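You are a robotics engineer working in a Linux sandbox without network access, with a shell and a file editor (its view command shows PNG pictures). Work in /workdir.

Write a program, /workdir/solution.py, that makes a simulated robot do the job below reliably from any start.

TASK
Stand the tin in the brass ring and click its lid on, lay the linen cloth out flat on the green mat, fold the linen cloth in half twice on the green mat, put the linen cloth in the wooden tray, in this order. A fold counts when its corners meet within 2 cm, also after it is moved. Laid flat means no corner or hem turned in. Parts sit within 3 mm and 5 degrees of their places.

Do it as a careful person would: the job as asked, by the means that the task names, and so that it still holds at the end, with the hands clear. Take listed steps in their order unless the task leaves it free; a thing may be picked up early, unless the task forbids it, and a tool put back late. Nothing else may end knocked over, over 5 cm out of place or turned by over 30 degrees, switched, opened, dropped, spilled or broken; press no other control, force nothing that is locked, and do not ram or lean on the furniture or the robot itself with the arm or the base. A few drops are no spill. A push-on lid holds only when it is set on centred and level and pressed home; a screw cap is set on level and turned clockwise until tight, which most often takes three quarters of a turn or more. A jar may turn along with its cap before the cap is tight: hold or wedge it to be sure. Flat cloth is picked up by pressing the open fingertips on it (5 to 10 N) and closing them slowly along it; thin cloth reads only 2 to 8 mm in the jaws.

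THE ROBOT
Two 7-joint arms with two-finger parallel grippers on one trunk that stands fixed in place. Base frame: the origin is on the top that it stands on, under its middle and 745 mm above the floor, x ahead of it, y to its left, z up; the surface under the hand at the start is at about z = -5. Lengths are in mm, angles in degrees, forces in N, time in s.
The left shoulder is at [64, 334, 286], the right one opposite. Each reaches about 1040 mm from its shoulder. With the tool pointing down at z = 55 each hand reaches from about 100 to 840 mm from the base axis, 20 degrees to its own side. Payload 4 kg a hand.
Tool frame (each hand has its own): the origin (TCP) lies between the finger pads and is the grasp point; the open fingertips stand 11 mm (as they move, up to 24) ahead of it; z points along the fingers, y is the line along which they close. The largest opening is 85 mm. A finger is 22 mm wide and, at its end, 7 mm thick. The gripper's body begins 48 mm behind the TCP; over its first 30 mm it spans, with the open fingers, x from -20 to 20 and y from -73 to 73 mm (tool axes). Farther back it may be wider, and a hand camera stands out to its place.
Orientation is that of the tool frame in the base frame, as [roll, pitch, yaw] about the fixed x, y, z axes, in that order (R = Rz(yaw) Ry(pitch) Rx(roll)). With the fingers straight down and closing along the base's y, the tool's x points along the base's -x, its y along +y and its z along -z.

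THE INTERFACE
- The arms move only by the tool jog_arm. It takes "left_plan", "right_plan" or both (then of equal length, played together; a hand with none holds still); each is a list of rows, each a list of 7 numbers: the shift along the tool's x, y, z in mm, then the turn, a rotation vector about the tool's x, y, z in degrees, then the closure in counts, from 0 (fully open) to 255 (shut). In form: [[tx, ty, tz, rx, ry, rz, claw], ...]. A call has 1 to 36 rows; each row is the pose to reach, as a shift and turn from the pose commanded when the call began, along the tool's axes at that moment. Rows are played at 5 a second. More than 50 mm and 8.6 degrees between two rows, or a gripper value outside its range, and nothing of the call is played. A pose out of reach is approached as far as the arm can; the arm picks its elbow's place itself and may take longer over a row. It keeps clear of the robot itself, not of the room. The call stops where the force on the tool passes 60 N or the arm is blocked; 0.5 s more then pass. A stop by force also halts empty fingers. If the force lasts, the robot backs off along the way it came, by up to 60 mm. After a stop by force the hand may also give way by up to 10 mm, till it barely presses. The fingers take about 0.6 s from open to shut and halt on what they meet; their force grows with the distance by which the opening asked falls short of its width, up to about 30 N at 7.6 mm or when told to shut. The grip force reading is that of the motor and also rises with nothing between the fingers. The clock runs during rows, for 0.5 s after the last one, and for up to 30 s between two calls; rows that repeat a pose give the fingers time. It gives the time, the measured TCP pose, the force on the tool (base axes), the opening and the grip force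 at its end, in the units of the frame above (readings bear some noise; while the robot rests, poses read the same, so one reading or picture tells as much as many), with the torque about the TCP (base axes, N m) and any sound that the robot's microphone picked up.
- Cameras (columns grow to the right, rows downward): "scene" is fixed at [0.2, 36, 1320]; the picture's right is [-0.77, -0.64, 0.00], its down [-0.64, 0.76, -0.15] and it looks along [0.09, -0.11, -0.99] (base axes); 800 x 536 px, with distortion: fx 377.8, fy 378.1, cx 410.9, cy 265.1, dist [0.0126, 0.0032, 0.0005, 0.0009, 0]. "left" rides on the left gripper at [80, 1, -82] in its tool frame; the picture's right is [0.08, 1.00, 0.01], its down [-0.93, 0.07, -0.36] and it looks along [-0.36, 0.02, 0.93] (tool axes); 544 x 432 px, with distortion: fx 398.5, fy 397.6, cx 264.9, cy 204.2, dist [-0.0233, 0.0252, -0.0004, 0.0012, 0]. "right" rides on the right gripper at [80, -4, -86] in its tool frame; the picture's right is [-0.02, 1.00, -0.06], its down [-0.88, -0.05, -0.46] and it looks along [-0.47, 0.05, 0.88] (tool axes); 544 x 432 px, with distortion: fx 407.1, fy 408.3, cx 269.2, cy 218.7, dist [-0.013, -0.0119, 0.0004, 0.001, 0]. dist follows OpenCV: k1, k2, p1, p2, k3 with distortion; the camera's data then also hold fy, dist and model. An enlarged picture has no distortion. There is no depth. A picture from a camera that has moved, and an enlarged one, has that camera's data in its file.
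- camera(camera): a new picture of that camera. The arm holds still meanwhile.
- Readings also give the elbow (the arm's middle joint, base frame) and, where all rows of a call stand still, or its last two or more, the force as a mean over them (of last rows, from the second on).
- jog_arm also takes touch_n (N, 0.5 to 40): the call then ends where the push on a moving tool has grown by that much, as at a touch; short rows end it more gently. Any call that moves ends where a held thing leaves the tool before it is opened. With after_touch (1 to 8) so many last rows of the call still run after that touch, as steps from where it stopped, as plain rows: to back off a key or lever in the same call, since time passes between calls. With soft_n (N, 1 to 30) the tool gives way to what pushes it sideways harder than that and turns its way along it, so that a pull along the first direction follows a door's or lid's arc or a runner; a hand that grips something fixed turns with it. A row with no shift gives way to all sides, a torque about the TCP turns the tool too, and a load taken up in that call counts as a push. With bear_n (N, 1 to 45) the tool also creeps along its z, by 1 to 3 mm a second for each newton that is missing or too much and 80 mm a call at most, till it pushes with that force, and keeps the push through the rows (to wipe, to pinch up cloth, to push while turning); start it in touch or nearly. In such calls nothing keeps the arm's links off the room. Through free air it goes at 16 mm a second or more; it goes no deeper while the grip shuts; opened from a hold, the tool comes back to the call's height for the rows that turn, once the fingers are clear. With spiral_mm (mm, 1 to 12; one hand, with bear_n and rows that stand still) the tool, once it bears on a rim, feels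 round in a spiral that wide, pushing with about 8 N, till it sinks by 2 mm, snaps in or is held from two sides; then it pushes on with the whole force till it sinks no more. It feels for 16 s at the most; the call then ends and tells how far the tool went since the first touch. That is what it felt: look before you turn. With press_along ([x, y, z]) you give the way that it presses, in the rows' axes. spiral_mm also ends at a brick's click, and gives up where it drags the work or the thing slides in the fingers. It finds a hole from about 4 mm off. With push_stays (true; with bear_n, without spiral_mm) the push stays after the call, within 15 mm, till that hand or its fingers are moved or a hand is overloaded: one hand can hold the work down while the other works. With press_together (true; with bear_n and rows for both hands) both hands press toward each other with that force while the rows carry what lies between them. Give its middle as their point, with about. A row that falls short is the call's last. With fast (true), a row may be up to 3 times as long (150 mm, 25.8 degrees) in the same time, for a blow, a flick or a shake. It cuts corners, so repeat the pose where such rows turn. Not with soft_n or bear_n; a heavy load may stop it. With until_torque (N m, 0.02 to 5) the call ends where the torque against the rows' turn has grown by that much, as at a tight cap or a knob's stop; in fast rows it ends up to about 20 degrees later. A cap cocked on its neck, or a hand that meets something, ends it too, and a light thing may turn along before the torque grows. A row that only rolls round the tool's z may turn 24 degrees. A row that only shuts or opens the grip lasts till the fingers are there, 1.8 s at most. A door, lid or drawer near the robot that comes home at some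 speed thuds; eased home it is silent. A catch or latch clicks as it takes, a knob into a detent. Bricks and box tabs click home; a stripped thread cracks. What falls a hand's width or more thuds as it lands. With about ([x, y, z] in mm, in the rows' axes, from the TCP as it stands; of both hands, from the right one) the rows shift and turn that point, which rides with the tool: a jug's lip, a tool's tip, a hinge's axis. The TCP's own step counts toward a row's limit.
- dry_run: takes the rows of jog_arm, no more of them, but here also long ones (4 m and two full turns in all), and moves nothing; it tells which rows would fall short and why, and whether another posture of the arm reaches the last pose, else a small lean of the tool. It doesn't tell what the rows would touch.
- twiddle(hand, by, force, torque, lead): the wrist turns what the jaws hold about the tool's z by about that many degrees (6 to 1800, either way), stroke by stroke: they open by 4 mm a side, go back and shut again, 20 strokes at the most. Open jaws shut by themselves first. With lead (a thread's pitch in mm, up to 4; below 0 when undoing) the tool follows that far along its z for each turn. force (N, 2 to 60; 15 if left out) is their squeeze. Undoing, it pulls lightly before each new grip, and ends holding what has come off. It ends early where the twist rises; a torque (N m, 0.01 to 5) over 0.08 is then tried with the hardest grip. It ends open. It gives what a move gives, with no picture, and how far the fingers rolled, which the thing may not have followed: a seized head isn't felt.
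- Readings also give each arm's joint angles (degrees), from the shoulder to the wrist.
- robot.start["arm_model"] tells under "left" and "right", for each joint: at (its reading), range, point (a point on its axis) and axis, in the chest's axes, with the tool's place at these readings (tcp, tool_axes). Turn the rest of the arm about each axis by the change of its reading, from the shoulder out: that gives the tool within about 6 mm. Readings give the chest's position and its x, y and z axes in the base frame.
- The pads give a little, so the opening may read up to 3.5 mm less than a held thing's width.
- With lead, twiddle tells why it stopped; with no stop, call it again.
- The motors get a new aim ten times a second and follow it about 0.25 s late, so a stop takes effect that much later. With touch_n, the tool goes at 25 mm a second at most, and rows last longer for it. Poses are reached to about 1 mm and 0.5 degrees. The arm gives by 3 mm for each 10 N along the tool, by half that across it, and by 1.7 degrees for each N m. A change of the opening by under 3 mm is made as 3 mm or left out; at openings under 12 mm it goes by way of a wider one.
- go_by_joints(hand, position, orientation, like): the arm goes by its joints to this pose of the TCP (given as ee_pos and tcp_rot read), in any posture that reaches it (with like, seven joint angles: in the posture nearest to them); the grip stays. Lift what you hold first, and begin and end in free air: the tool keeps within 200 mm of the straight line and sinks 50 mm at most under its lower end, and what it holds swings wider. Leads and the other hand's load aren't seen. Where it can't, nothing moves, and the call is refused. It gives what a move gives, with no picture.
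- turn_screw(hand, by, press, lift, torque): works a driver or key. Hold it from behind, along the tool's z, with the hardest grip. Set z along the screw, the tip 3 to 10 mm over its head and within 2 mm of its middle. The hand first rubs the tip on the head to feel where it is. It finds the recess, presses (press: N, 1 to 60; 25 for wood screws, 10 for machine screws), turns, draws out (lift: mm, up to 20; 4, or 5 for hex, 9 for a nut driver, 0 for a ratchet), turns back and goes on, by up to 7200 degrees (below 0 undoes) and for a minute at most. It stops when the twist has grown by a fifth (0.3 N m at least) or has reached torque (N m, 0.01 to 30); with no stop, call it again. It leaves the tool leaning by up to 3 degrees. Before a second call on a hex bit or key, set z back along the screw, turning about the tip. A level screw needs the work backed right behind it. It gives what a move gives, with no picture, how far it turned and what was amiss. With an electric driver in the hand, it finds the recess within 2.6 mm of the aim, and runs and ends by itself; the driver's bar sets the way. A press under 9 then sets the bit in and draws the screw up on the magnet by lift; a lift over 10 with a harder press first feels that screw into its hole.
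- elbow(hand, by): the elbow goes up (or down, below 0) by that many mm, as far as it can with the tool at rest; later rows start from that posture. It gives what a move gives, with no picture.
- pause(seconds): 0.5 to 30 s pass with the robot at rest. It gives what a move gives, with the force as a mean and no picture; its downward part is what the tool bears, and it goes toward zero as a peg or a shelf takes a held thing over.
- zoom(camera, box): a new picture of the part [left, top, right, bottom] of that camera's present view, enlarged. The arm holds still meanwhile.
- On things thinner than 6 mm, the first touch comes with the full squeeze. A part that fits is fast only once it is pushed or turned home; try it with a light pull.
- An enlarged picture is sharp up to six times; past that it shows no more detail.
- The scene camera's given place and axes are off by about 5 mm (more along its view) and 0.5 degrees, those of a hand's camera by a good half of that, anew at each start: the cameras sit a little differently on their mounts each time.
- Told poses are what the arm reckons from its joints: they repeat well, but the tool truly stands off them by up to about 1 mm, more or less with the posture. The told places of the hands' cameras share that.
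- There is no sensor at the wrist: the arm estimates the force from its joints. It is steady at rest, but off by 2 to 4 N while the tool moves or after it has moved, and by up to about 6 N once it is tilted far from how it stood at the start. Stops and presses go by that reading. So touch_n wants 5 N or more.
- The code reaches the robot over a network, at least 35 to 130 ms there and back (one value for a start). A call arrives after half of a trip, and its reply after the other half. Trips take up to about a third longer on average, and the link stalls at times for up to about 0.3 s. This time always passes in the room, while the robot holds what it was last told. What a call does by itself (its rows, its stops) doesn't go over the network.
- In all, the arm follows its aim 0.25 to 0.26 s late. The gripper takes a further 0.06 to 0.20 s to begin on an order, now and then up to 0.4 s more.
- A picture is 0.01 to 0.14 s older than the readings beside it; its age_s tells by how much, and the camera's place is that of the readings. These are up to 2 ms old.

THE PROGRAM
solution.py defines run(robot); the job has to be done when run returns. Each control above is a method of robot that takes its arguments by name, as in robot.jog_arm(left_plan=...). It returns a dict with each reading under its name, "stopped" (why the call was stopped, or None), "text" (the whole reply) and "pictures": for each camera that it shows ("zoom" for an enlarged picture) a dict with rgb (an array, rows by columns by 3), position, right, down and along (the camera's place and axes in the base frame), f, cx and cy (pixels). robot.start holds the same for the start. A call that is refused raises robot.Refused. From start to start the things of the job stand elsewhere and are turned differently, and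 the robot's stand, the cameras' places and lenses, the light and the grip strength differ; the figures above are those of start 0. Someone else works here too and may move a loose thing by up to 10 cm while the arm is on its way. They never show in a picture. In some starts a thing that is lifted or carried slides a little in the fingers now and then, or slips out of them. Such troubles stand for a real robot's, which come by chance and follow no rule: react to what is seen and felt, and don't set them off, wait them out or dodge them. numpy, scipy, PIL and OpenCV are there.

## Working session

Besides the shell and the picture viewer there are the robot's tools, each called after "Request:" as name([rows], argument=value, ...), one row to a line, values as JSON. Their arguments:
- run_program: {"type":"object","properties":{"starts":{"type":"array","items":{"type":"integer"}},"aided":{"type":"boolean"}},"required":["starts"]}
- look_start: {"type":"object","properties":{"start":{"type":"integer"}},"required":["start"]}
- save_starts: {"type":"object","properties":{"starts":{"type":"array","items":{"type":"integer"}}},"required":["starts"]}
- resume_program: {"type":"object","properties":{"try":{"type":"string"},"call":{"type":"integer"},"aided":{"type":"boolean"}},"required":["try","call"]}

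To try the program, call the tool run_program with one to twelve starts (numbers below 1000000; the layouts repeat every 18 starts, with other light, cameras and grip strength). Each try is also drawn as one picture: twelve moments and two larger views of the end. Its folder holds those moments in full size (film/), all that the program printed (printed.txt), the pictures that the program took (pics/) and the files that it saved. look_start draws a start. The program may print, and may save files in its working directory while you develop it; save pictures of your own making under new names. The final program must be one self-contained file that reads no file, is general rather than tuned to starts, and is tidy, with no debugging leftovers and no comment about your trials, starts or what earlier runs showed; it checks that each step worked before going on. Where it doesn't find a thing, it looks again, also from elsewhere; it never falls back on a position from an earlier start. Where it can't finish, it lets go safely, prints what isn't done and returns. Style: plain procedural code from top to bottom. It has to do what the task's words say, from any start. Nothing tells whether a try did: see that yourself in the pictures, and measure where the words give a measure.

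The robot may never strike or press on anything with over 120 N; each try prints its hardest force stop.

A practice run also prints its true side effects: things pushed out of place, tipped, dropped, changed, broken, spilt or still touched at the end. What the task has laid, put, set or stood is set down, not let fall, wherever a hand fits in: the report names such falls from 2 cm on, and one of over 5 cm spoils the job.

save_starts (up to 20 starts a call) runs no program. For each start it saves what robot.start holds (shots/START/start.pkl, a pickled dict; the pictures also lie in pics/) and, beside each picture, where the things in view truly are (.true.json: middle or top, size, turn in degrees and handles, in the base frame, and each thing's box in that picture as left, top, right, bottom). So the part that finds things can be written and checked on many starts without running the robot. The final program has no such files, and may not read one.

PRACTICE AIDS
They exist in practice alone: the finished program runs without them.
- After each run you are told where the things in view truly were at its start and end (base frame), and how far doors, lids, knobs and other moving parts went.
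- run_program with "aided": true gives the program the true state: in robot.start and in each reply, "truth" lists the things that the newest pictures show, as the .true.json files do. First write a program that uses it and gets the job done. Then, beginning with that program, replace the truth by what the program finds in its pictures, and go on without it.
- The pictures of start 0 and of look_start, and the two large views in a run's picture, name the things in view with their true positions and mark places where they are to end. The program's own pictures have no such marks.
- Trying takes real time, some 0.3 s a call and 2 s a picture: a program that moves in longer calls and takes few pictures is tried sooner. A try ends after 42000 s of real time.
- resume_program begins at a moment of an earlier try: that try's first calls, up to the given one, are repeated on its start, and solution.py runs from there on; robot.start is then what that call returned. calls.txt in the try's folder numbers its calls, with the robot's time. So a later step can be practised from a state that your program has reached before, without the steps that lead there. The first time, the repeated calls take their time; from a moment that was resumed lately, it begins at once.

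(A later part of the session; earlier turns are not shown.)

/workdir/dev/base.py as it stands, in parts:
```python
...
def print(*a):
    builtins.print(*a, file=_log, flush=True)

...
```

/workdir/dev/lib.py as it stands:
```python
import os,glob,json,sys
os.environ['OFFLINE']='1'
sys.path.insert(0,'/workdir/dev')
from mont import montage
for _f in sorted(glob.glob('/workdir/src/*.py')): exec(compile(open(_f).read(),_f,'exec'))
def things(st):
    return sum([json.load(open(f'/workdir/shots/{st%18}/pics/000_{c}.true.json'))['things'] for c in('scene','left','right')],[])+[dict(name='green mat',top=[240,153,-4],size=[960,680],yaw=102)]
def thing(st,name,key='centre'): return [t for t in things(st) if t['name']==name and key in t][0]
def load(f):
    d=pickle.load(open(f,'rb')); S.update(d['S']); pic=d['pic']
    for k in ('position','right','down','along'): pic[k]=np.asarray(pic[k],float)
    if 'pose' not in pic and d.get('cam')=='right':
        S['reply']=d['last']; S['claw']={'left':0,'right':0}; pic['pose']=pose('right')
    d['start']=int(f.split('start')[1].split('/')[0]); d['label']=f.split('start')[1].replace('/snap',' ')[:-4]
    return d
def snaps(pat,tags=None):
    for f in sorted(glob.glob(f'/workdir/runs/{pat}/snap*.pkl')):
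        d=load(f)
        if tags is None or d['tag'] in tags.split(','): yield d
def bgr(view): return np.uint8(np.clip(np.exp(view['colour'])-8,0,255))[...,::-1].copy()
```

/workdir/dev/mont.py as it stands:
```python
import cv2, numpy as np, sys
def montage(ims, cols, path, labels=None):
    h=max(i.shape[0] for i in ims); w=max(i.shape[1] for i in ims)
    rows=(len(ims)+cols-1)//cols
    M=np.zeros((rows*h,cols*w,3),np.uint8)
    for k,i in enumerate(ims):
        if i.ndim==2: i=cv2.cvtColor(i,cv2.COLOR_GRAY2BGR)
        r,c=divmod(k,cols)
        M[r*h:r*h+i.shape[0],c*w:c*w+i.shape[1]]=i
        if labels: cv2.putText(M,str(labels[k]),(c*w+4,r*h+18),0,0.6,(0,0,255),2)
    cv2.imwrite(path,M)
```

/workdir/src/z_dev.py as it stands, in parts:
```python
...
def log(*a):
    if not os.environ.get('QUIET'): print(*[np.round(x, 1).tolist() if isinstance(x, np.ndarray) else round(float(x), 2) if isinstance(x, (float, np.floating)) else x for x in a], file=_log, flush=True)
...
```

View /workdir/out/m1.png

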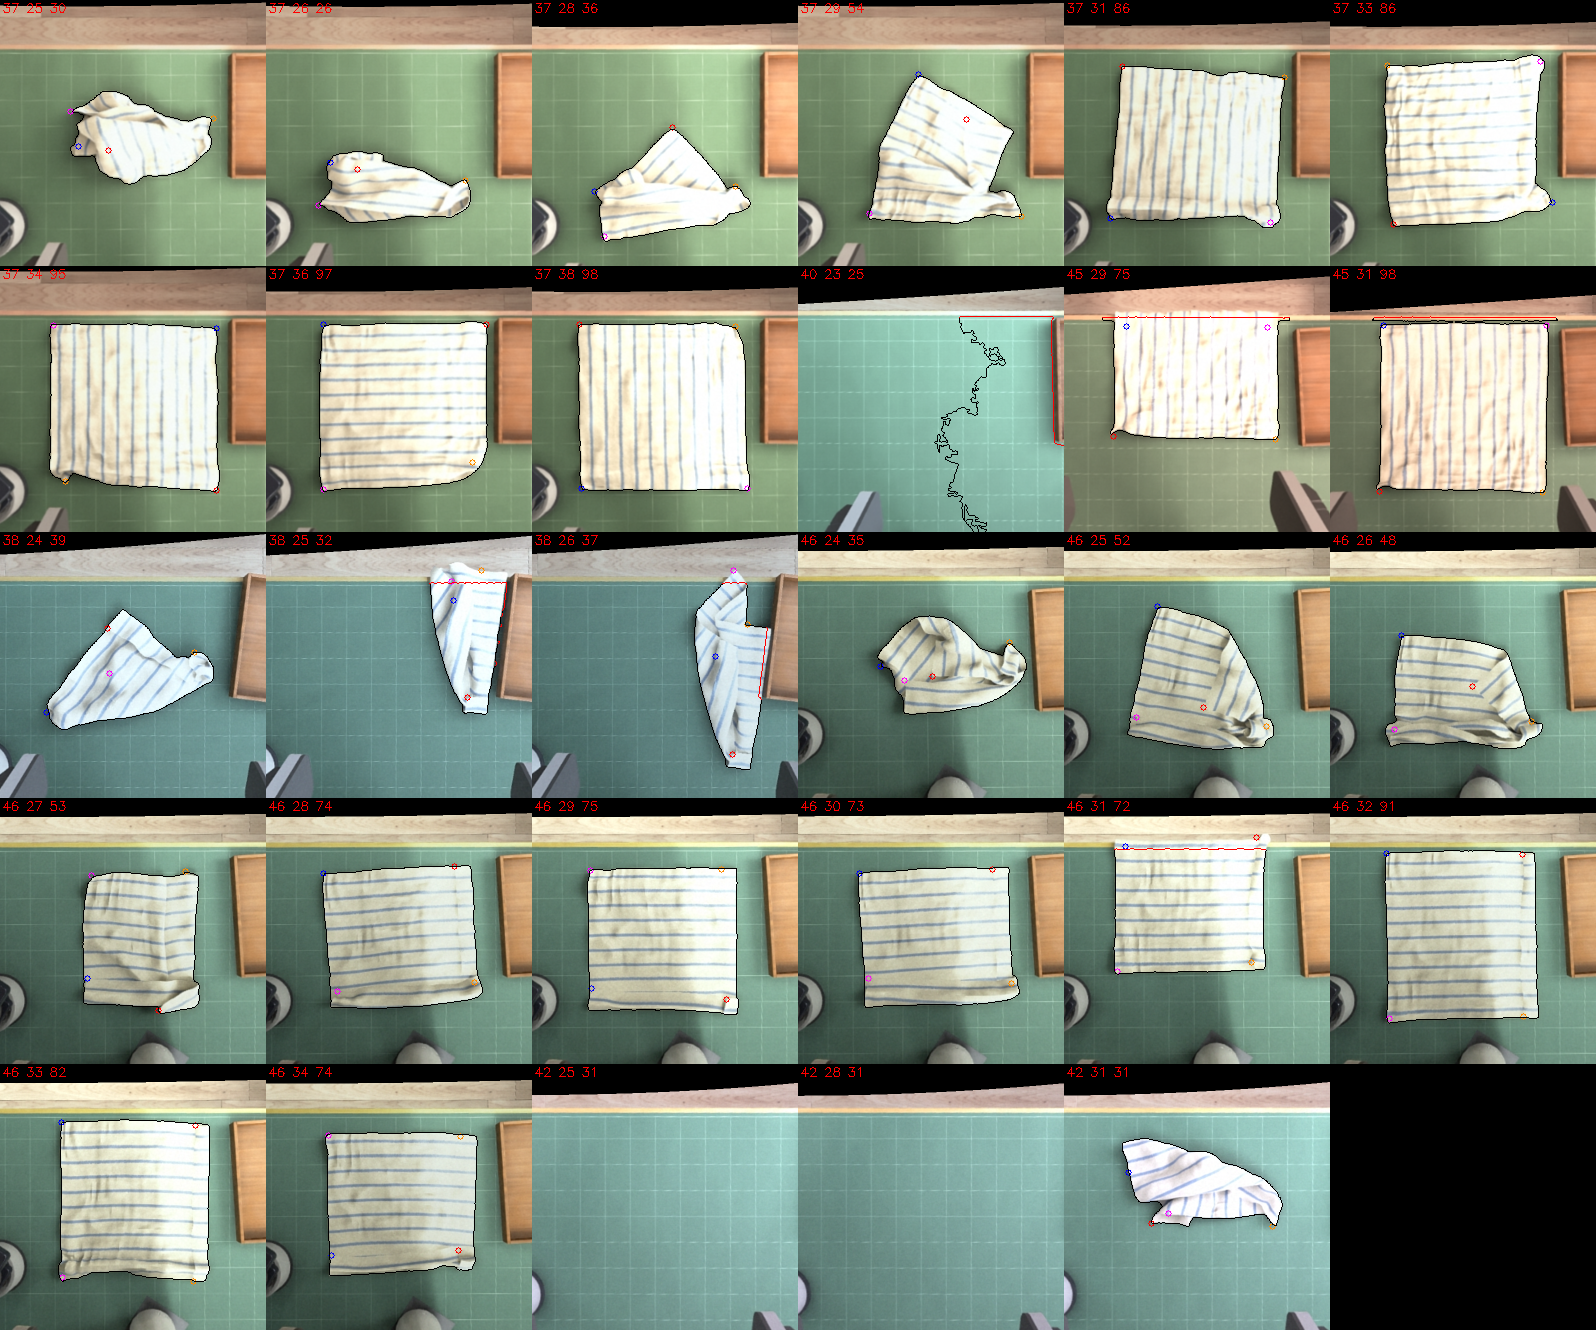

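```bash
cd /workdir; grep -v snap runs/026_start38/log.txt | awk '/^pair/{n++} n==1' | cut -c1-200 | head -14; echo; grep -h "^pulls" runs/026*/log.txt | cut -c7-150 | head -40 | tr -d ',' | paste - - ; echo; grep -v snap runs/026_start42/log.txt | awk '/^fetch/{n++} n>=1 && n<=3' | cut -c1-150 | grep -v TRUE| head -16; for s in 36 40 44 46; do echo == $s; grep -E "^  at|TRUE (wax|tin)|^touched|^seated|^gripped|^calib" runs/026_start$s/log.txt | sed "s/'size'.*//; s/ r t .*call [0-9]*//; s/ F .*//; s/{'centre': //; s/    TRUE//" | cut -c1-100 | paste -s -d' ' | tr -d ',' ; done
```

```text
pair 2.5 1.82 [175, -251] [21, -58] 0.0 0.91 -51.45 -30.0 0.0
down l t 237.8 rt 291 call 108 [183.4, -38.2, 17.2, 153.7, 0.2, -0.1, 129.0] F [-1.1, -0.4, 1.5] w 42.0 0.3 J [72, 39, 0, 118, 0, 23, -45]
down r t 237.8 rt 291 call 108 [411.6, -23.2, 18.1, 183.9, -0.2, 0.3, 129.0] F [-0.2, -0.4, 0.7] w 42.0 0.4 J [41, 44, 0, 102, -1, 34, -36]
pinch l t 245.6 rt 327 call 109 [183.4, -38.9, 18.5, 153.8, 0.2, 0.0, 255.0] F [0.4, -0.5, 4.2] w 1.5 3.7 J [72, 38, 1, 118, 0, 24, -45]
pinch r t 245.6 rt 327 call 109 [411.8, -22.2, 19.7, 183.7, -0.1, 0.3, 255.0] F [-1.1, 0.3, 3.7] w 4.4 10.5 J [41, 44, 0, 102, -1, 34, -36]
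   ! 254.6 {'stopped': 'stopped in row 1 (left hand): the held thing left the tool; the commanded pose is now the measured one'}
pulls [-1.0, -0.4, 0.7, -0.0, 1.5, 1.8, 2.5, 1.6, 1.6, 0.6, 1.0, 2.0, 1.9, 0.5, -0.2, 0.3, 0.9, 2.3, 0.8, 2.2, 0.3, 1.7, 0.7, 1.1]
span 393.34 g
CLOTH 0.32 top 44 [[-133, -235, 24], [-167, 20, 3], [-127, 35, -111], [-111, -40, 1]]
   seen [271.0, 56.0, 270.0, 168.0] wavy 10.6 blunt 8.4 hidden 250 [[-52, -4], [-122, -266], [-177, -270], [-220, -3]]
pull in [-81, -22] [-201, -21]
pressing r t 301.3 rt 480 call 146 [550.3, -93.4, 20.7, 132.2, 0.1, -0.0, 255.0] F [-1.6, -0.8, 3.5] w 0.0 35.8 J [26, 50, 0, 85, 0, 44, -73]
slid r t 304.9 rt 492 call 147 [468.7, -167.3, 20.9, 132.1, 0.1, -0.0, 255.0] F [0.2, 0.6, 2.5] w 0.0 36.2 J [22, 42, 0, 108, 0, 30, -69]
CLOTH 0.37 top 27 [[-131, -345, 27], [-167, -89, 1], [-140, 22, 2], [-103, -153, 0]]

[-1.1 -1.2 -0.4 1.0 6.4]	[-1.6 -2.0 0.9 12.6]
[0.3 0.2 0.0 7.3]	[-0.6 0.6 5.2]
[2.2 3.0 1.2 0.5 -1.0 0.6 5.3]	[-1.0 -0.1 2.0 4.1]
[-0.2 1.1 2.1 6.3]	[2.2 1.6 1.9 2.2 2.3 1.4 9.5]
[1.9 1.7 3.5 7.0]	[-0.3 1.4 2.4 2.6 6.4]
[2.3 1.7 2.3 4.9 12.0]	[0.0 0.2 1.3 8.6]
[-1.2 1.6 10.2]	[-1.9 -1.9 -2.3 0.5 10.0]
[0.3 0.7 2.4 7.1]	[-1.0 -0.4 0.7 -0.0 1.5 1.8 2.5 1.6 1.6 0.6 1.0 2.0 1.9 0.5 -0.2 0.3 0.9 2.3 0.8 2.2 0.3 1.7 0.7 1.1]
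[-0.1 1.5 1.9 1.2 3.1 5.5 14.8]	[0.1 2.0 5.8]
[0.3 2.0 12.2]	[0.6 0.6 -0.7 1.1 11.7]
[-0.8 1.1 7.9]	[-0.2 0.5 7.3]
[0.1 2.2 2.0 2.9 2.1 2.3 1.9 0.5 1.2 2.2 5.1 10.8]	[3.3 2.3 1.6 6.5]
[0.2 0.7 2.4 2.0 10.5]	[0.7 1.9 -0.4 3.6 1.4 2.5 4.4 7.6]
[1.5 -0.1 1.8 4.5 17.3]	[2.4 2.2 2.6 3.4 1.5 1.9 3.9 6.7]
[-1.0 0.8 0.9 1.5 1.1 1.1 1.6 1.8 5.1 6.7]	[0.3 2.2 2.1 6.7]
[0.4 0.2 1.9 0.6 0.7 1.2 2.1 2.0 4.3 7.2]	[0.8 0.6 1.0 1.1 1.8 0.5 0.1 0.2 0.9 3.8 8.6]
[0.3 1.3 1.5 0.0 1.0 5.6]	[0.9 -0.9 1.9 1.1 1.1 0.5 1.1 3.3 2.5 3.5 4.0 7.3 3.0 2.4 4.5 0.5 6.0 10.5]
[0.6 3.3 10.1]	[0.7 0.4 1.5 1.6 8.9]
[-0.8 0.7 2.9 2.2 6.8]	[1.5 3.7 2.9 14.2]
[1.2 0.6 5.2]	[3.2 0.1 5.0 8.4]

fetch [611.8, -426.9] [549.3, -548.4]
down r t 180.9 rt 182 call 85 [612.6, -426.7, 15.8, 242.8, 0.1, 0.0, 129.0] F [0.4, -0.5, 1.5] w 42.4 0.6 J [-11, 52, -1, 81, 1, 46, 72]
pinch r t 193.2 rt 234 call 86 [613.0, -426.7, 17.6, 242.7, 0.3, 0.3, 255.0] F [0.1, -1.0, 3.6] w 0.0 0.6 J [-11, 52, -1, 81, 1, 46, 72]
MISHAP the fingers got no cloth
put down l t 195.6 rt 244 call 87 [449.8, 399.9, 230.0, 100.1, 0.0, 0.0, 0.0] F [1.1, 0.1, -0.5] w 85.2 0.1 J [-11, 16, -1, 102, 0, 62, 90]
put down r t 195.6 rt 244 call 87 [611.8, -426.5, 15.4, 243.1, 0.1, -0.2, 129.0] F [-0.3, -0.6, 6.0] w 42.0 0.3 J [-10, 52, -1, 82, 1, 46, 72]
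CLOTH 0.31 top 60 [[-495, -405, 0], [-450, -299, 0], [-431, -523, 0], [-575, -545, 0]]
fetch [611.9, -425.6] [550.0, -545.8]
down r t 214.3 rt 271 call 99 [613.1, -425.8, 16.0, 242.9, 0.0, 0.1, 129.0] F [0.1, -0.4, 0.7] w 42.0 0.1 J [-10, 52, -1, 81, 1, 46, 72]
pinch r t 226.6 rt 315 call 100 [612.9, -426.0, 17.6, 242.9, 0.4, -0.2, 255.0] F [1.8, 0.5, 2.9] w 1.6 0.6 J [-10, 52, -1, 82, 1, 46, 72]
CLOTH 0.31 top 61 [[-494, -404, 0], [-437, -298, 0], [-431, -523, 0], [-575, -545, 0]]
fetch [611.0, -418.2] [548.4, -547.1]
down r t 257.1 rt 349 call 115 [611.3, -418.0, 15.6, 244.2, 0.3, -0.1, 129.0] F [-0.4, 1.0, 2.3] w 42.0 0.0 J [-10, 52, -1, 82, 2, 45, 72]
pinch r t 260.7 rt 360 call 116 [612.1, -418.1, 18.0, 243.7, 0.4, -0.2, 255.0] F [-0.4, 0.6, 4.5] w 1.6 45.3 J [-10, 52, -1, 82, 2, 46, 72]
CLOTH 0.31 top 52 [[93, -223, 2], [-153, -229, 4], [57, -203, 0], [138, -121, 3]]
   seen [177.0, 284.0, 77.0, 353.0] wavy 28.4 blunt 31.3 hidden 0 [[161, -31], [117, -202], [-166, -219], [-174, -142]]
== 36
calibration 9 [3.6 -2.31 0.35 -0.06 -0.03 -0.23] [741.9 -370.0 12.7 591.2 -261.5 14.1] [-0   at tin [653.6 -318.7] 25.8  wax tin [653.0 -318.0 16.0]   tin lid [590.0 -261.0 7.0]    at ring [741.6 -369.8] 29.8  wax tin [653.0 -318.0 16.0]   tin lid [590.0 -261.0 7.0]  gripped 6.3 [653.2 -319.2 36.9 144.0 -0.4 0.1 136.2] touched 0.7 [741.6 -369.6 37.6 143.9 0.2 0.1 136.2]   at tin [743.3 -371.9] 27.6  wax tin [740.0 -370.0 16.0]   tin lid [590.0 -261.0 7.0]    at lid [590.7 -260.9] 27.79  wax tin [740.0 -370.0 16.0]   tin lid [590.0 -261.0 7.0]  gripped 6.2 [590.2 -261.0 22.6 144.0 -0.1 -0.0 124.2] touched 6.4 [741.4 -369.7 50.9 144.0 0.3 0.0 124.2] seated -0.4 [746.5 -364.8 44.1 143.9 -0.0 0.1 124.2]   at lid on the tin [746.6 -365.1] 27.79  wax tin [746.0 -365.0 16.0]   tin lid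 [746.0 -365.0 29.0] 
== 40
calibration 9 [4.36 -0.43 -5.24 -0.26 0.1 -0.07] [698.2 -547.6 10.1 575.4 -392.6 11.4] [-0   at tin [623.0 -469.9] 27.4  wax tin [623.0 -469.0 16.0]   tin lid [576.0 -392.0 6.0]    at ring [698.5 -547.9] 31.5  wax tin [623.0 -469.0 16.0]   tin lid [576.0 -392.0 6.0]  gripped 6.3 [622.7 -469.8 34.7 128.5 0.3 -0.4 126.6] touched 0.5 [699.2 -548.0 34.9 128.6 -0.1 -0.1 126.6]   at tin [698.6 -547.9] 31.6  wax tin [698.0 -547.0 16.0]   tin lid [576.0 -392.0 6.0]    at lid [576.0 -392.4] 29.47  wax tin [698.0 -547.0 16.0]   tin lid [576.0 -392.0 6.0]  gripped 6.1 [576.2 -391.7 20.5 128.1 -0.2 -0.1 114.2] touched 6.4 [698.7 -548.0 49.7 128.6 0.1 -0.1 114.2] seated -0.4 [703.9 -543.7 42.9 128.6 0.1 0.2 114.2]   at lid on the tin [703.9 -544.3] 29.59  wax tin [703.0 -544.0 16.0]   tin lid [704.0 -544.0 30.0] 
== 44
calibration 9 [0.67 3.5 -0.54 -0.08 0.13 -0.0] [590.8 -559.5 12.3 477.3 -410.5 13.9] [0.0   at tin [521.0 -484.6] 25.8  wax tin [521.0 -484.0 16.0]   tin lid [478.0 -411.0 7.0]    at ring [591.0 -559.9] 30.0  wax tin [521.0 -484.0 16.0]   tin lid [478.0 -411.0 7.0]  gripped 6.0 [521.2 -484.2 36.7 127.0 0.0 0.0 136.2]   at tin [591.8 -562.7] 27.0  wax tin [591.0 -560.0 16.0]   tin lid [478.0 -411.0 7.0]  gripped 6.0 [591.9 -563.0 36.8 126.6 0.3 0.1 136.2] touched 8.9 [591.0 -559.9 45.5 127.3 -0.2 -0.0 136.2] seated 1.3 [592.4 -555.9 37.9 127.1 -0.3 0.2 136.2]   at tin [590.5 -553.2] 30.0  wax tin [590.0 -553.0 16.0]   tin lid [474.0 -406.0 7.0]    at lid [474.1 -405.6] 27.91  wax tin [590.0 -553.0 16.0]   tin lid [474.0 -406.0 7.0]  gripped 6.0 [473.8 -405.5 21.9 127.0 -0.1 0.2 123.5] touched 7.6 [592.6 -555.7 51.8 127.0 0.2 0.0 123.5] seated -1.0 [589.4 -552.1 43.2 126.5 -0.2 -0.7 123.5]   at lid on the tin [589.8 -552.9] 27.91  wax tin [590.0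 -553.0 16.0]   tin lid [590.0 -553.0 29.0] 
== 46
calibration 8 [-0.24 -1.09 1.62 0.11 -0.28 0.07] [546.1 -526.3 16.7 427.7 -372.0 19.2] [-0   at tin [473.1 -448.7] 26.8  wax tin [474.0 -448.0 21.0]   tin lid [428.0 -372.0 12.0]    at ring [546.4 -526.4] 31.2  wax tin [474.0 -448.0 21.0]   tin lid [428.0 -372.0 12.0]  gripped 5.8 [473.2 -448.6 40.2 127.5 -0.3 0.1 130.2] touched 7.6 [546.8 -526.6 47.9 127.5 0.1 -0.0 130.2] seated -0.5 [543.4 -526.6 39.8 127.4 -0.5 -0.0 130.2]   at tin [544.3 -526.4] 31.2  wax tin [543.0 -526.0 21.0]   tin lid [428.0 -371.0 12.0]    at lid [427.7 -371.3] 29.12  wax tin [543.0 -526.0 21.0]   tin lid [428.0 -371.0 12.0]  gripped 6.1 [427.0 -371.2 26.0 127.5 -0.0 -0.1 116.3] touched -0.2 [543.5 -526.3 48.6 127.5 -0.0 -0.1 116.3]   at lid on the tin [543.8 -526.5] 29.21  wax tin [544.0 -527.0 21.0]   tin lid [544.0 -527.0 34.0] 
```

```bash
cd /workdir; python3 - <<'E'
import glob,re
for f in sorted(glob.glob('runs/026*/log.txt')):
    out=[];t0=0
    for l in open(f):
        m=re.match(r'(down|pinch) (\w) t ([\d.]+).* w ([\d.]+) ([\d.]+) J',l)
        if m:
            if m[1]=='down': t0=float(m[3])
            else: out.append('%s%s/%.0f'%(('| %.1fs '%(float(m[3])-t0)) if m[2]=='l' or not out or '|' not in out[-1] else '',m[4],float(m[5])))
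    print(f[14:16],' '.join(out))
E
ls runs/026_start42/; grep -n "" runs/026_start42/calls.txt | sed -n 98,102p; head -c 600 runs/026_start42/printed.txt
```

```text
36 | 8.0s 2.3/4 | 8.5s 2.0/38 3.2/4 | 12.8s 2.0/38 2.0/38 | 3.3s 2.0/37 2.0/38 | 12.6s 2.0/37 2.0/38 | 17.0s 2.0/38 2.3/8 | 3.5s 2.0/38
37 | 8.0s 3.1/4 | 7.7s 2.9/9 3.6/5 | 7.8s 5.2/7 11.2/35 | 7.8s 2.4/4 6.0/11 | 12.6s 2.4/5 1.9/35 | 7.7s 2.4/6 1.9/6 | 12.2s 2.4/7 2.9/7 | 7.8s 2.4/6 1.9/35 | 7.8s 2.4/5 1.9/35 | 12.3s 2.4/7 2.9/4 | 8.0s 2.4/7 2.4/5 | 12.3s 2.4/12 2.4/6
38 | 3.3s 2.1/45 | 7.8s 1.5/4 4.4/10 | 2.9s 0.0/37 1.5/45 | 7.8s 2.5/8 2.1/45 | 17.2s 2.1/45 2.9/5 | 12.5s 2.1/45 2.5/7 | 17.0s 2.1/45 2.1/12 | 17.2s 2.1/45 2.1/45 | 17.2s 2.5/7 2.5/5
39 | 7.5s 6.8/12 | 7.6s 4.8/3 3.5/3 | 12.4s 2.5/3 2.5/8 | 8.0s 2.5/4 2.0/27 | 12.2s 2.0/26 2.5/11 | 12.4s 3.2/3
40 | 8.0s 1.9/19 | 12.7s 1.9/5 3.6/16 | 21.6s 1.9/14 2.4/9
41 | 8.0s 3.4/4 | 4.1s 1.5/38 2.7/38 | 17.0s 10.3/36 2.3/4 | 8.3s 1.9/38 1.9/38 | 12.3s 2.3/7 2.3/5 | 3.4s 1.9/38
42 | 12.3s 0.0/1 1.6/1 | 3.6s 1.6/45 | 8.4s 1.6/45 3.2/5 | 21.6s 2.4/8 2.4/8 | 21.5s 2.4/6 2.0/45 | 21.4s 2.0/13 2.4/6 | 3.5s 6.0/24
43 | 2.8s 8.3/13 | 7.5s 2.9/5 4.5/7 | 7.9s 2.4/4 4.5/3 | 8.1s 3.2/3 4.0/4 | 7.9s 3.2/3 1.9/23 | 3.6s 1.9/23 1.9/23 | 7.7s 1.9/23 2.9/6 | 7.8s 1.9/22 3.2/4 | 7.7s 3.2/2 3.2/6 | 12.2s 2.4/4 1.9/23 | 7.8s 2.4/3 2.9/3
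44 | 7.5s 3.2/8 | 7.6s 1.5/11 2.5/4 | 16.8s 2.0/18 2.5/5 | 13.0s 2.5/7 2.0/40 | 12.3s 2.0/14 2.5/10 | 8.4s 2.0/40
45 | 7.6s 3.6/4 | 7.8s 4.4/6 6.8/8 | 8.3s 2.4/4 2.0/22 | 7.6s 2.0/22 2.4/6 | 7.7s 2.4/4 3.6/5 | 7.8s 2.4/3 4.4/8 | 12.4s 2.4/7 2.7/4 | 7.7s 2.4/3 2.7/3
46 | 3.5s 3.6/24 | 3.4s 2.0/24 10.0/20 | 7.7s 3.2/4 3.6/24 | 7.8s 2.4/3 4.4/6 | 8.0s 2.0/24 2.4/6 | 7.8s 2.0/24 4.0/6 | 7.8s 2.4/5 2.8/5 | 12.4s 2.0/24 3.2/4 | 7.8s 2.8/3 3.6/7 | 7.6s 2.4/4 2.8/5 | 7.7s 2.4/4 3.6/4
48 | 7.8s 4.0/5 | 7.8s 2.0/34 4.8/9 | 12.4s 2.0/34 2.4/4 | 7.6s 2.4/5 2.0/4 | 7.8s 2.4/8 2.4/4 | 7.2s 3.2/9
calls.txt
film
film.png
log.txt
pics
printed.txt
snap01.pkl
snap02.pkl
snap03.pkl
snap04.pkl
snap05.pkl
snap06.pkl
snap07.pkl
snap08.pkl
snap09.pkl
snap10.pkl
snap11.pkl
snap12.pkl
snap13.pkl
snap14.pkl
snap15.pkl
snap16.pkl
snap17.pkl
snap18.pkl
snap19.pkl
snap20.pkl
snap21.pkl
snap22.pkl
snap23.pkl
snap24.pkl
snap25.pkl
snap26.pkl
snap27.pkl
snap28.pkl
snap29.pkl
snap30.pkl
snap31.pkl
snap32.pkl
snap33.pkl
snap34.pkl
snap35.pkl
snap36.pkl
snap37.pkl
snap38.pkl
snap39.pkl
snap40.pkl
solution.py
98:98 212.3 s jog_arm
99:99 214.3 s jog_arm
100:100 226.6 s jog_arm
101:101 234.4 s jog_arm
102:102 238.3 s jog_arm
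```

```bash
cd /workdir; for s in 36 39 41 42 44 48; do echo == $s; grep -v snap runs/026_start$s/log.txt | awk '/^FOLD1/{n++} n' | grep -E "^CLOTH|^FOLD|seen|both layers l|!" | cut -c1-140 | sed 's/ rt .*F \[/ F [/; s/ J .*//; s/hidden.*//'; done; cd dev; python3 cl_view.py '026_start36@-2:,026_start39@-2:,026_start41@-2:,026_start42@-2:,026_start44@-1:,026_start48@-1:' 5 : 185; cp ../out/m1.png ../out/m2.png; python3 - <<'E'
import glob,cv2
from mont import montage
ims=[];lab=[]
for s in (36,39,41,42,44,48):
    for f in sorted(glob.glob(f'/workdir/runs/026_start{s}/pics/*_left.png'))[-2:]:
        ims.append(cv2.resize(cv2.imread(f),(400,318),interpolation=cv2.INTER_AREA)); lab.append(str(s))
montage(ims,4,'/workdir/out/m1.png',lab)
E
```

```text
== 36
FOLD1 turn 12
CLOTH 0.51 top 12 [[-134, -33, 1], [190, -104, 11], [197, -106, -1], [-133, -34, -1]]
   seen [170.0, 339.0, 174.0, 341.0] wavy 3.8 blunt 4.9 
CLOTH 0.47 top 39 [[-132, -57, 1], [181, -121, 12], [187, -123, -1], [-131, -56, -1]]
both layers l t 604.1 F [-0.9, 1.2, 4.5] w 1.6 38.0
CLOTH 0.45 top 39 [[-117, -49, 1], [169, -104, 12], [176, -104, -1], [-120, -50, -1]]
FOLD2
CLOTH 0.3 top 21 [[122, -48, 0], [113, -47, -1], [-8, 5, 5], [35, 6, 4]]
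   seen [179.0, 159.0, 199.0, 216.0] wavy 30.0 blunt 30.8 
== 39
FOLD1 turn 15
CLOTH 0.51 top 6 [[199, -118, 1], [-122, -34, 1], [-125, -38, 0], [196, -118, 0]]
   seen [172.0, 337.0, 168.0, 341.0] wavy 3.5 blunt 6.3 
CLOTH 0.48 top 39 [[192, -133, 1], [-120, -57, 1], [-124, -61, 0], [189, -132, 0]]
both layers l t 552.7 F [0.5, -0.3, 4.7] w 2.8 4.6
CLOTH 0.45 top 39 [[184, -122, 1], [-103, -50, 1], [-108, -54, 0], [184, -125, 0]]
FOLD2
CLOTH 0.32 top 25 [[124, -48, 0], [117, -47, 1], [2, 12, 2], [-14, 17, 0]]
   seen [152.0, 166.0, 242.0, 228.0] wavy 31.6 blunt 55.7 
== 41
FOLD1 turn 12
CLOTH 0.51 top 7 [[196, -103, 1], [-131, -35, 2], [-137, -34, 0], [191, -104, 0]]
   seen [173.0, 338.0, 171.0, 346.0] wavy 5.1 blunt 5.2 
CLOTH 0.47 top 40 [[187, -119, 1], [-127, -53, 2], [-134, -53, 0], [182, -118, 0]]
both layers l t 560.8 F [0.2, 0.0, 3.9] w 2.3 7.9
CLOTH 0.46 top 40 [[176, -106, 0], [-112, -46, 1], [-132, -52, 0], [179, -116, 0]]
FOLD2
CLOTH 0.29 top 21 [[112, -46, 0], [117, -49, 2], [35, 4, 0], [25, 2, 0]]
   seen [190.0, 157.0, 187.0, 208.0] wavy 30.9 blunt 28.4 
== 42
FOLD1 turn 15
CLOTH 0.5 top 9 [[-126, -31, 0], [-121, -32, 2], [200, -119, 3], [194, -118, 2]]
   seen [168.0, 334.0, 168.0, 342.0] wavy 3.8 blunt 4.5 
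CLOTH 0.46 top 41 [[-124, -48, 0], [-115, -52, 2], [190, -135, 4], [190, -135, 3]]
both layers l t 672.1 F [-0.1, 1.0, 4.3] w 2.0 4.9
CLOTH 0.46 top 41 [[-124, -48, 0], [-89, -43, 0], [190, -135, 4], [190, -136, 3]]
FOLD2
CLOTH 0.33 top 28 [[-74, 11, 0], [124, -62, 0], [115, -41, 3], [-58, 15, 0]]
   seen [144.0, 165.0, 248.0, 267.0] wavy 25.8 blunt 47.2 
== 44
FOLD1 turn 18
CLOTH 0.51 top 15 [[-115, -32, 1], [-113, -32, 1], [207, -137, 1], [202, -135, 3]]
   seen [167.0, 339.0, 167.0, 338.0] wavy 3.1 blunt 4.3 
CLOTH 0.31 top 55 [[-158, -211, 1], [-158, -208, 1], [94, -128, 1], [86, -128, 3]]
both layers l t 580.6 F [-0.3, 1.0, 2.8] w 0.0 0.1
CLOTH 0.31 top 55 [[-158, -211, 1], [-158, -208, 1], [94, -128, 1], [86, -128, 3]]
== 48
FOLD1 turn 15
CLOTH 0.49 top 16 [[197, -117, 2], [-121, -35, 0], [-126, -34, 0], [193, -119, 4]]
   seen [165.0, 334.0, 167.0, 338.0] wavy 4.1 blunt 4.6 
CLOTH 0.38 top 52 [[44, -72, 0], [-183, -270, 0], [-185, -276, 0], [36, -79, 2]]
both layers l t 522.8 F [0.4, 0.9, 5.6] w 0.0 32.0
CLOTH 0.37 top 52 [[35, -70, 0], [-183, -270, 0], [-185, -276, 0], [32, -81, 0]]
```

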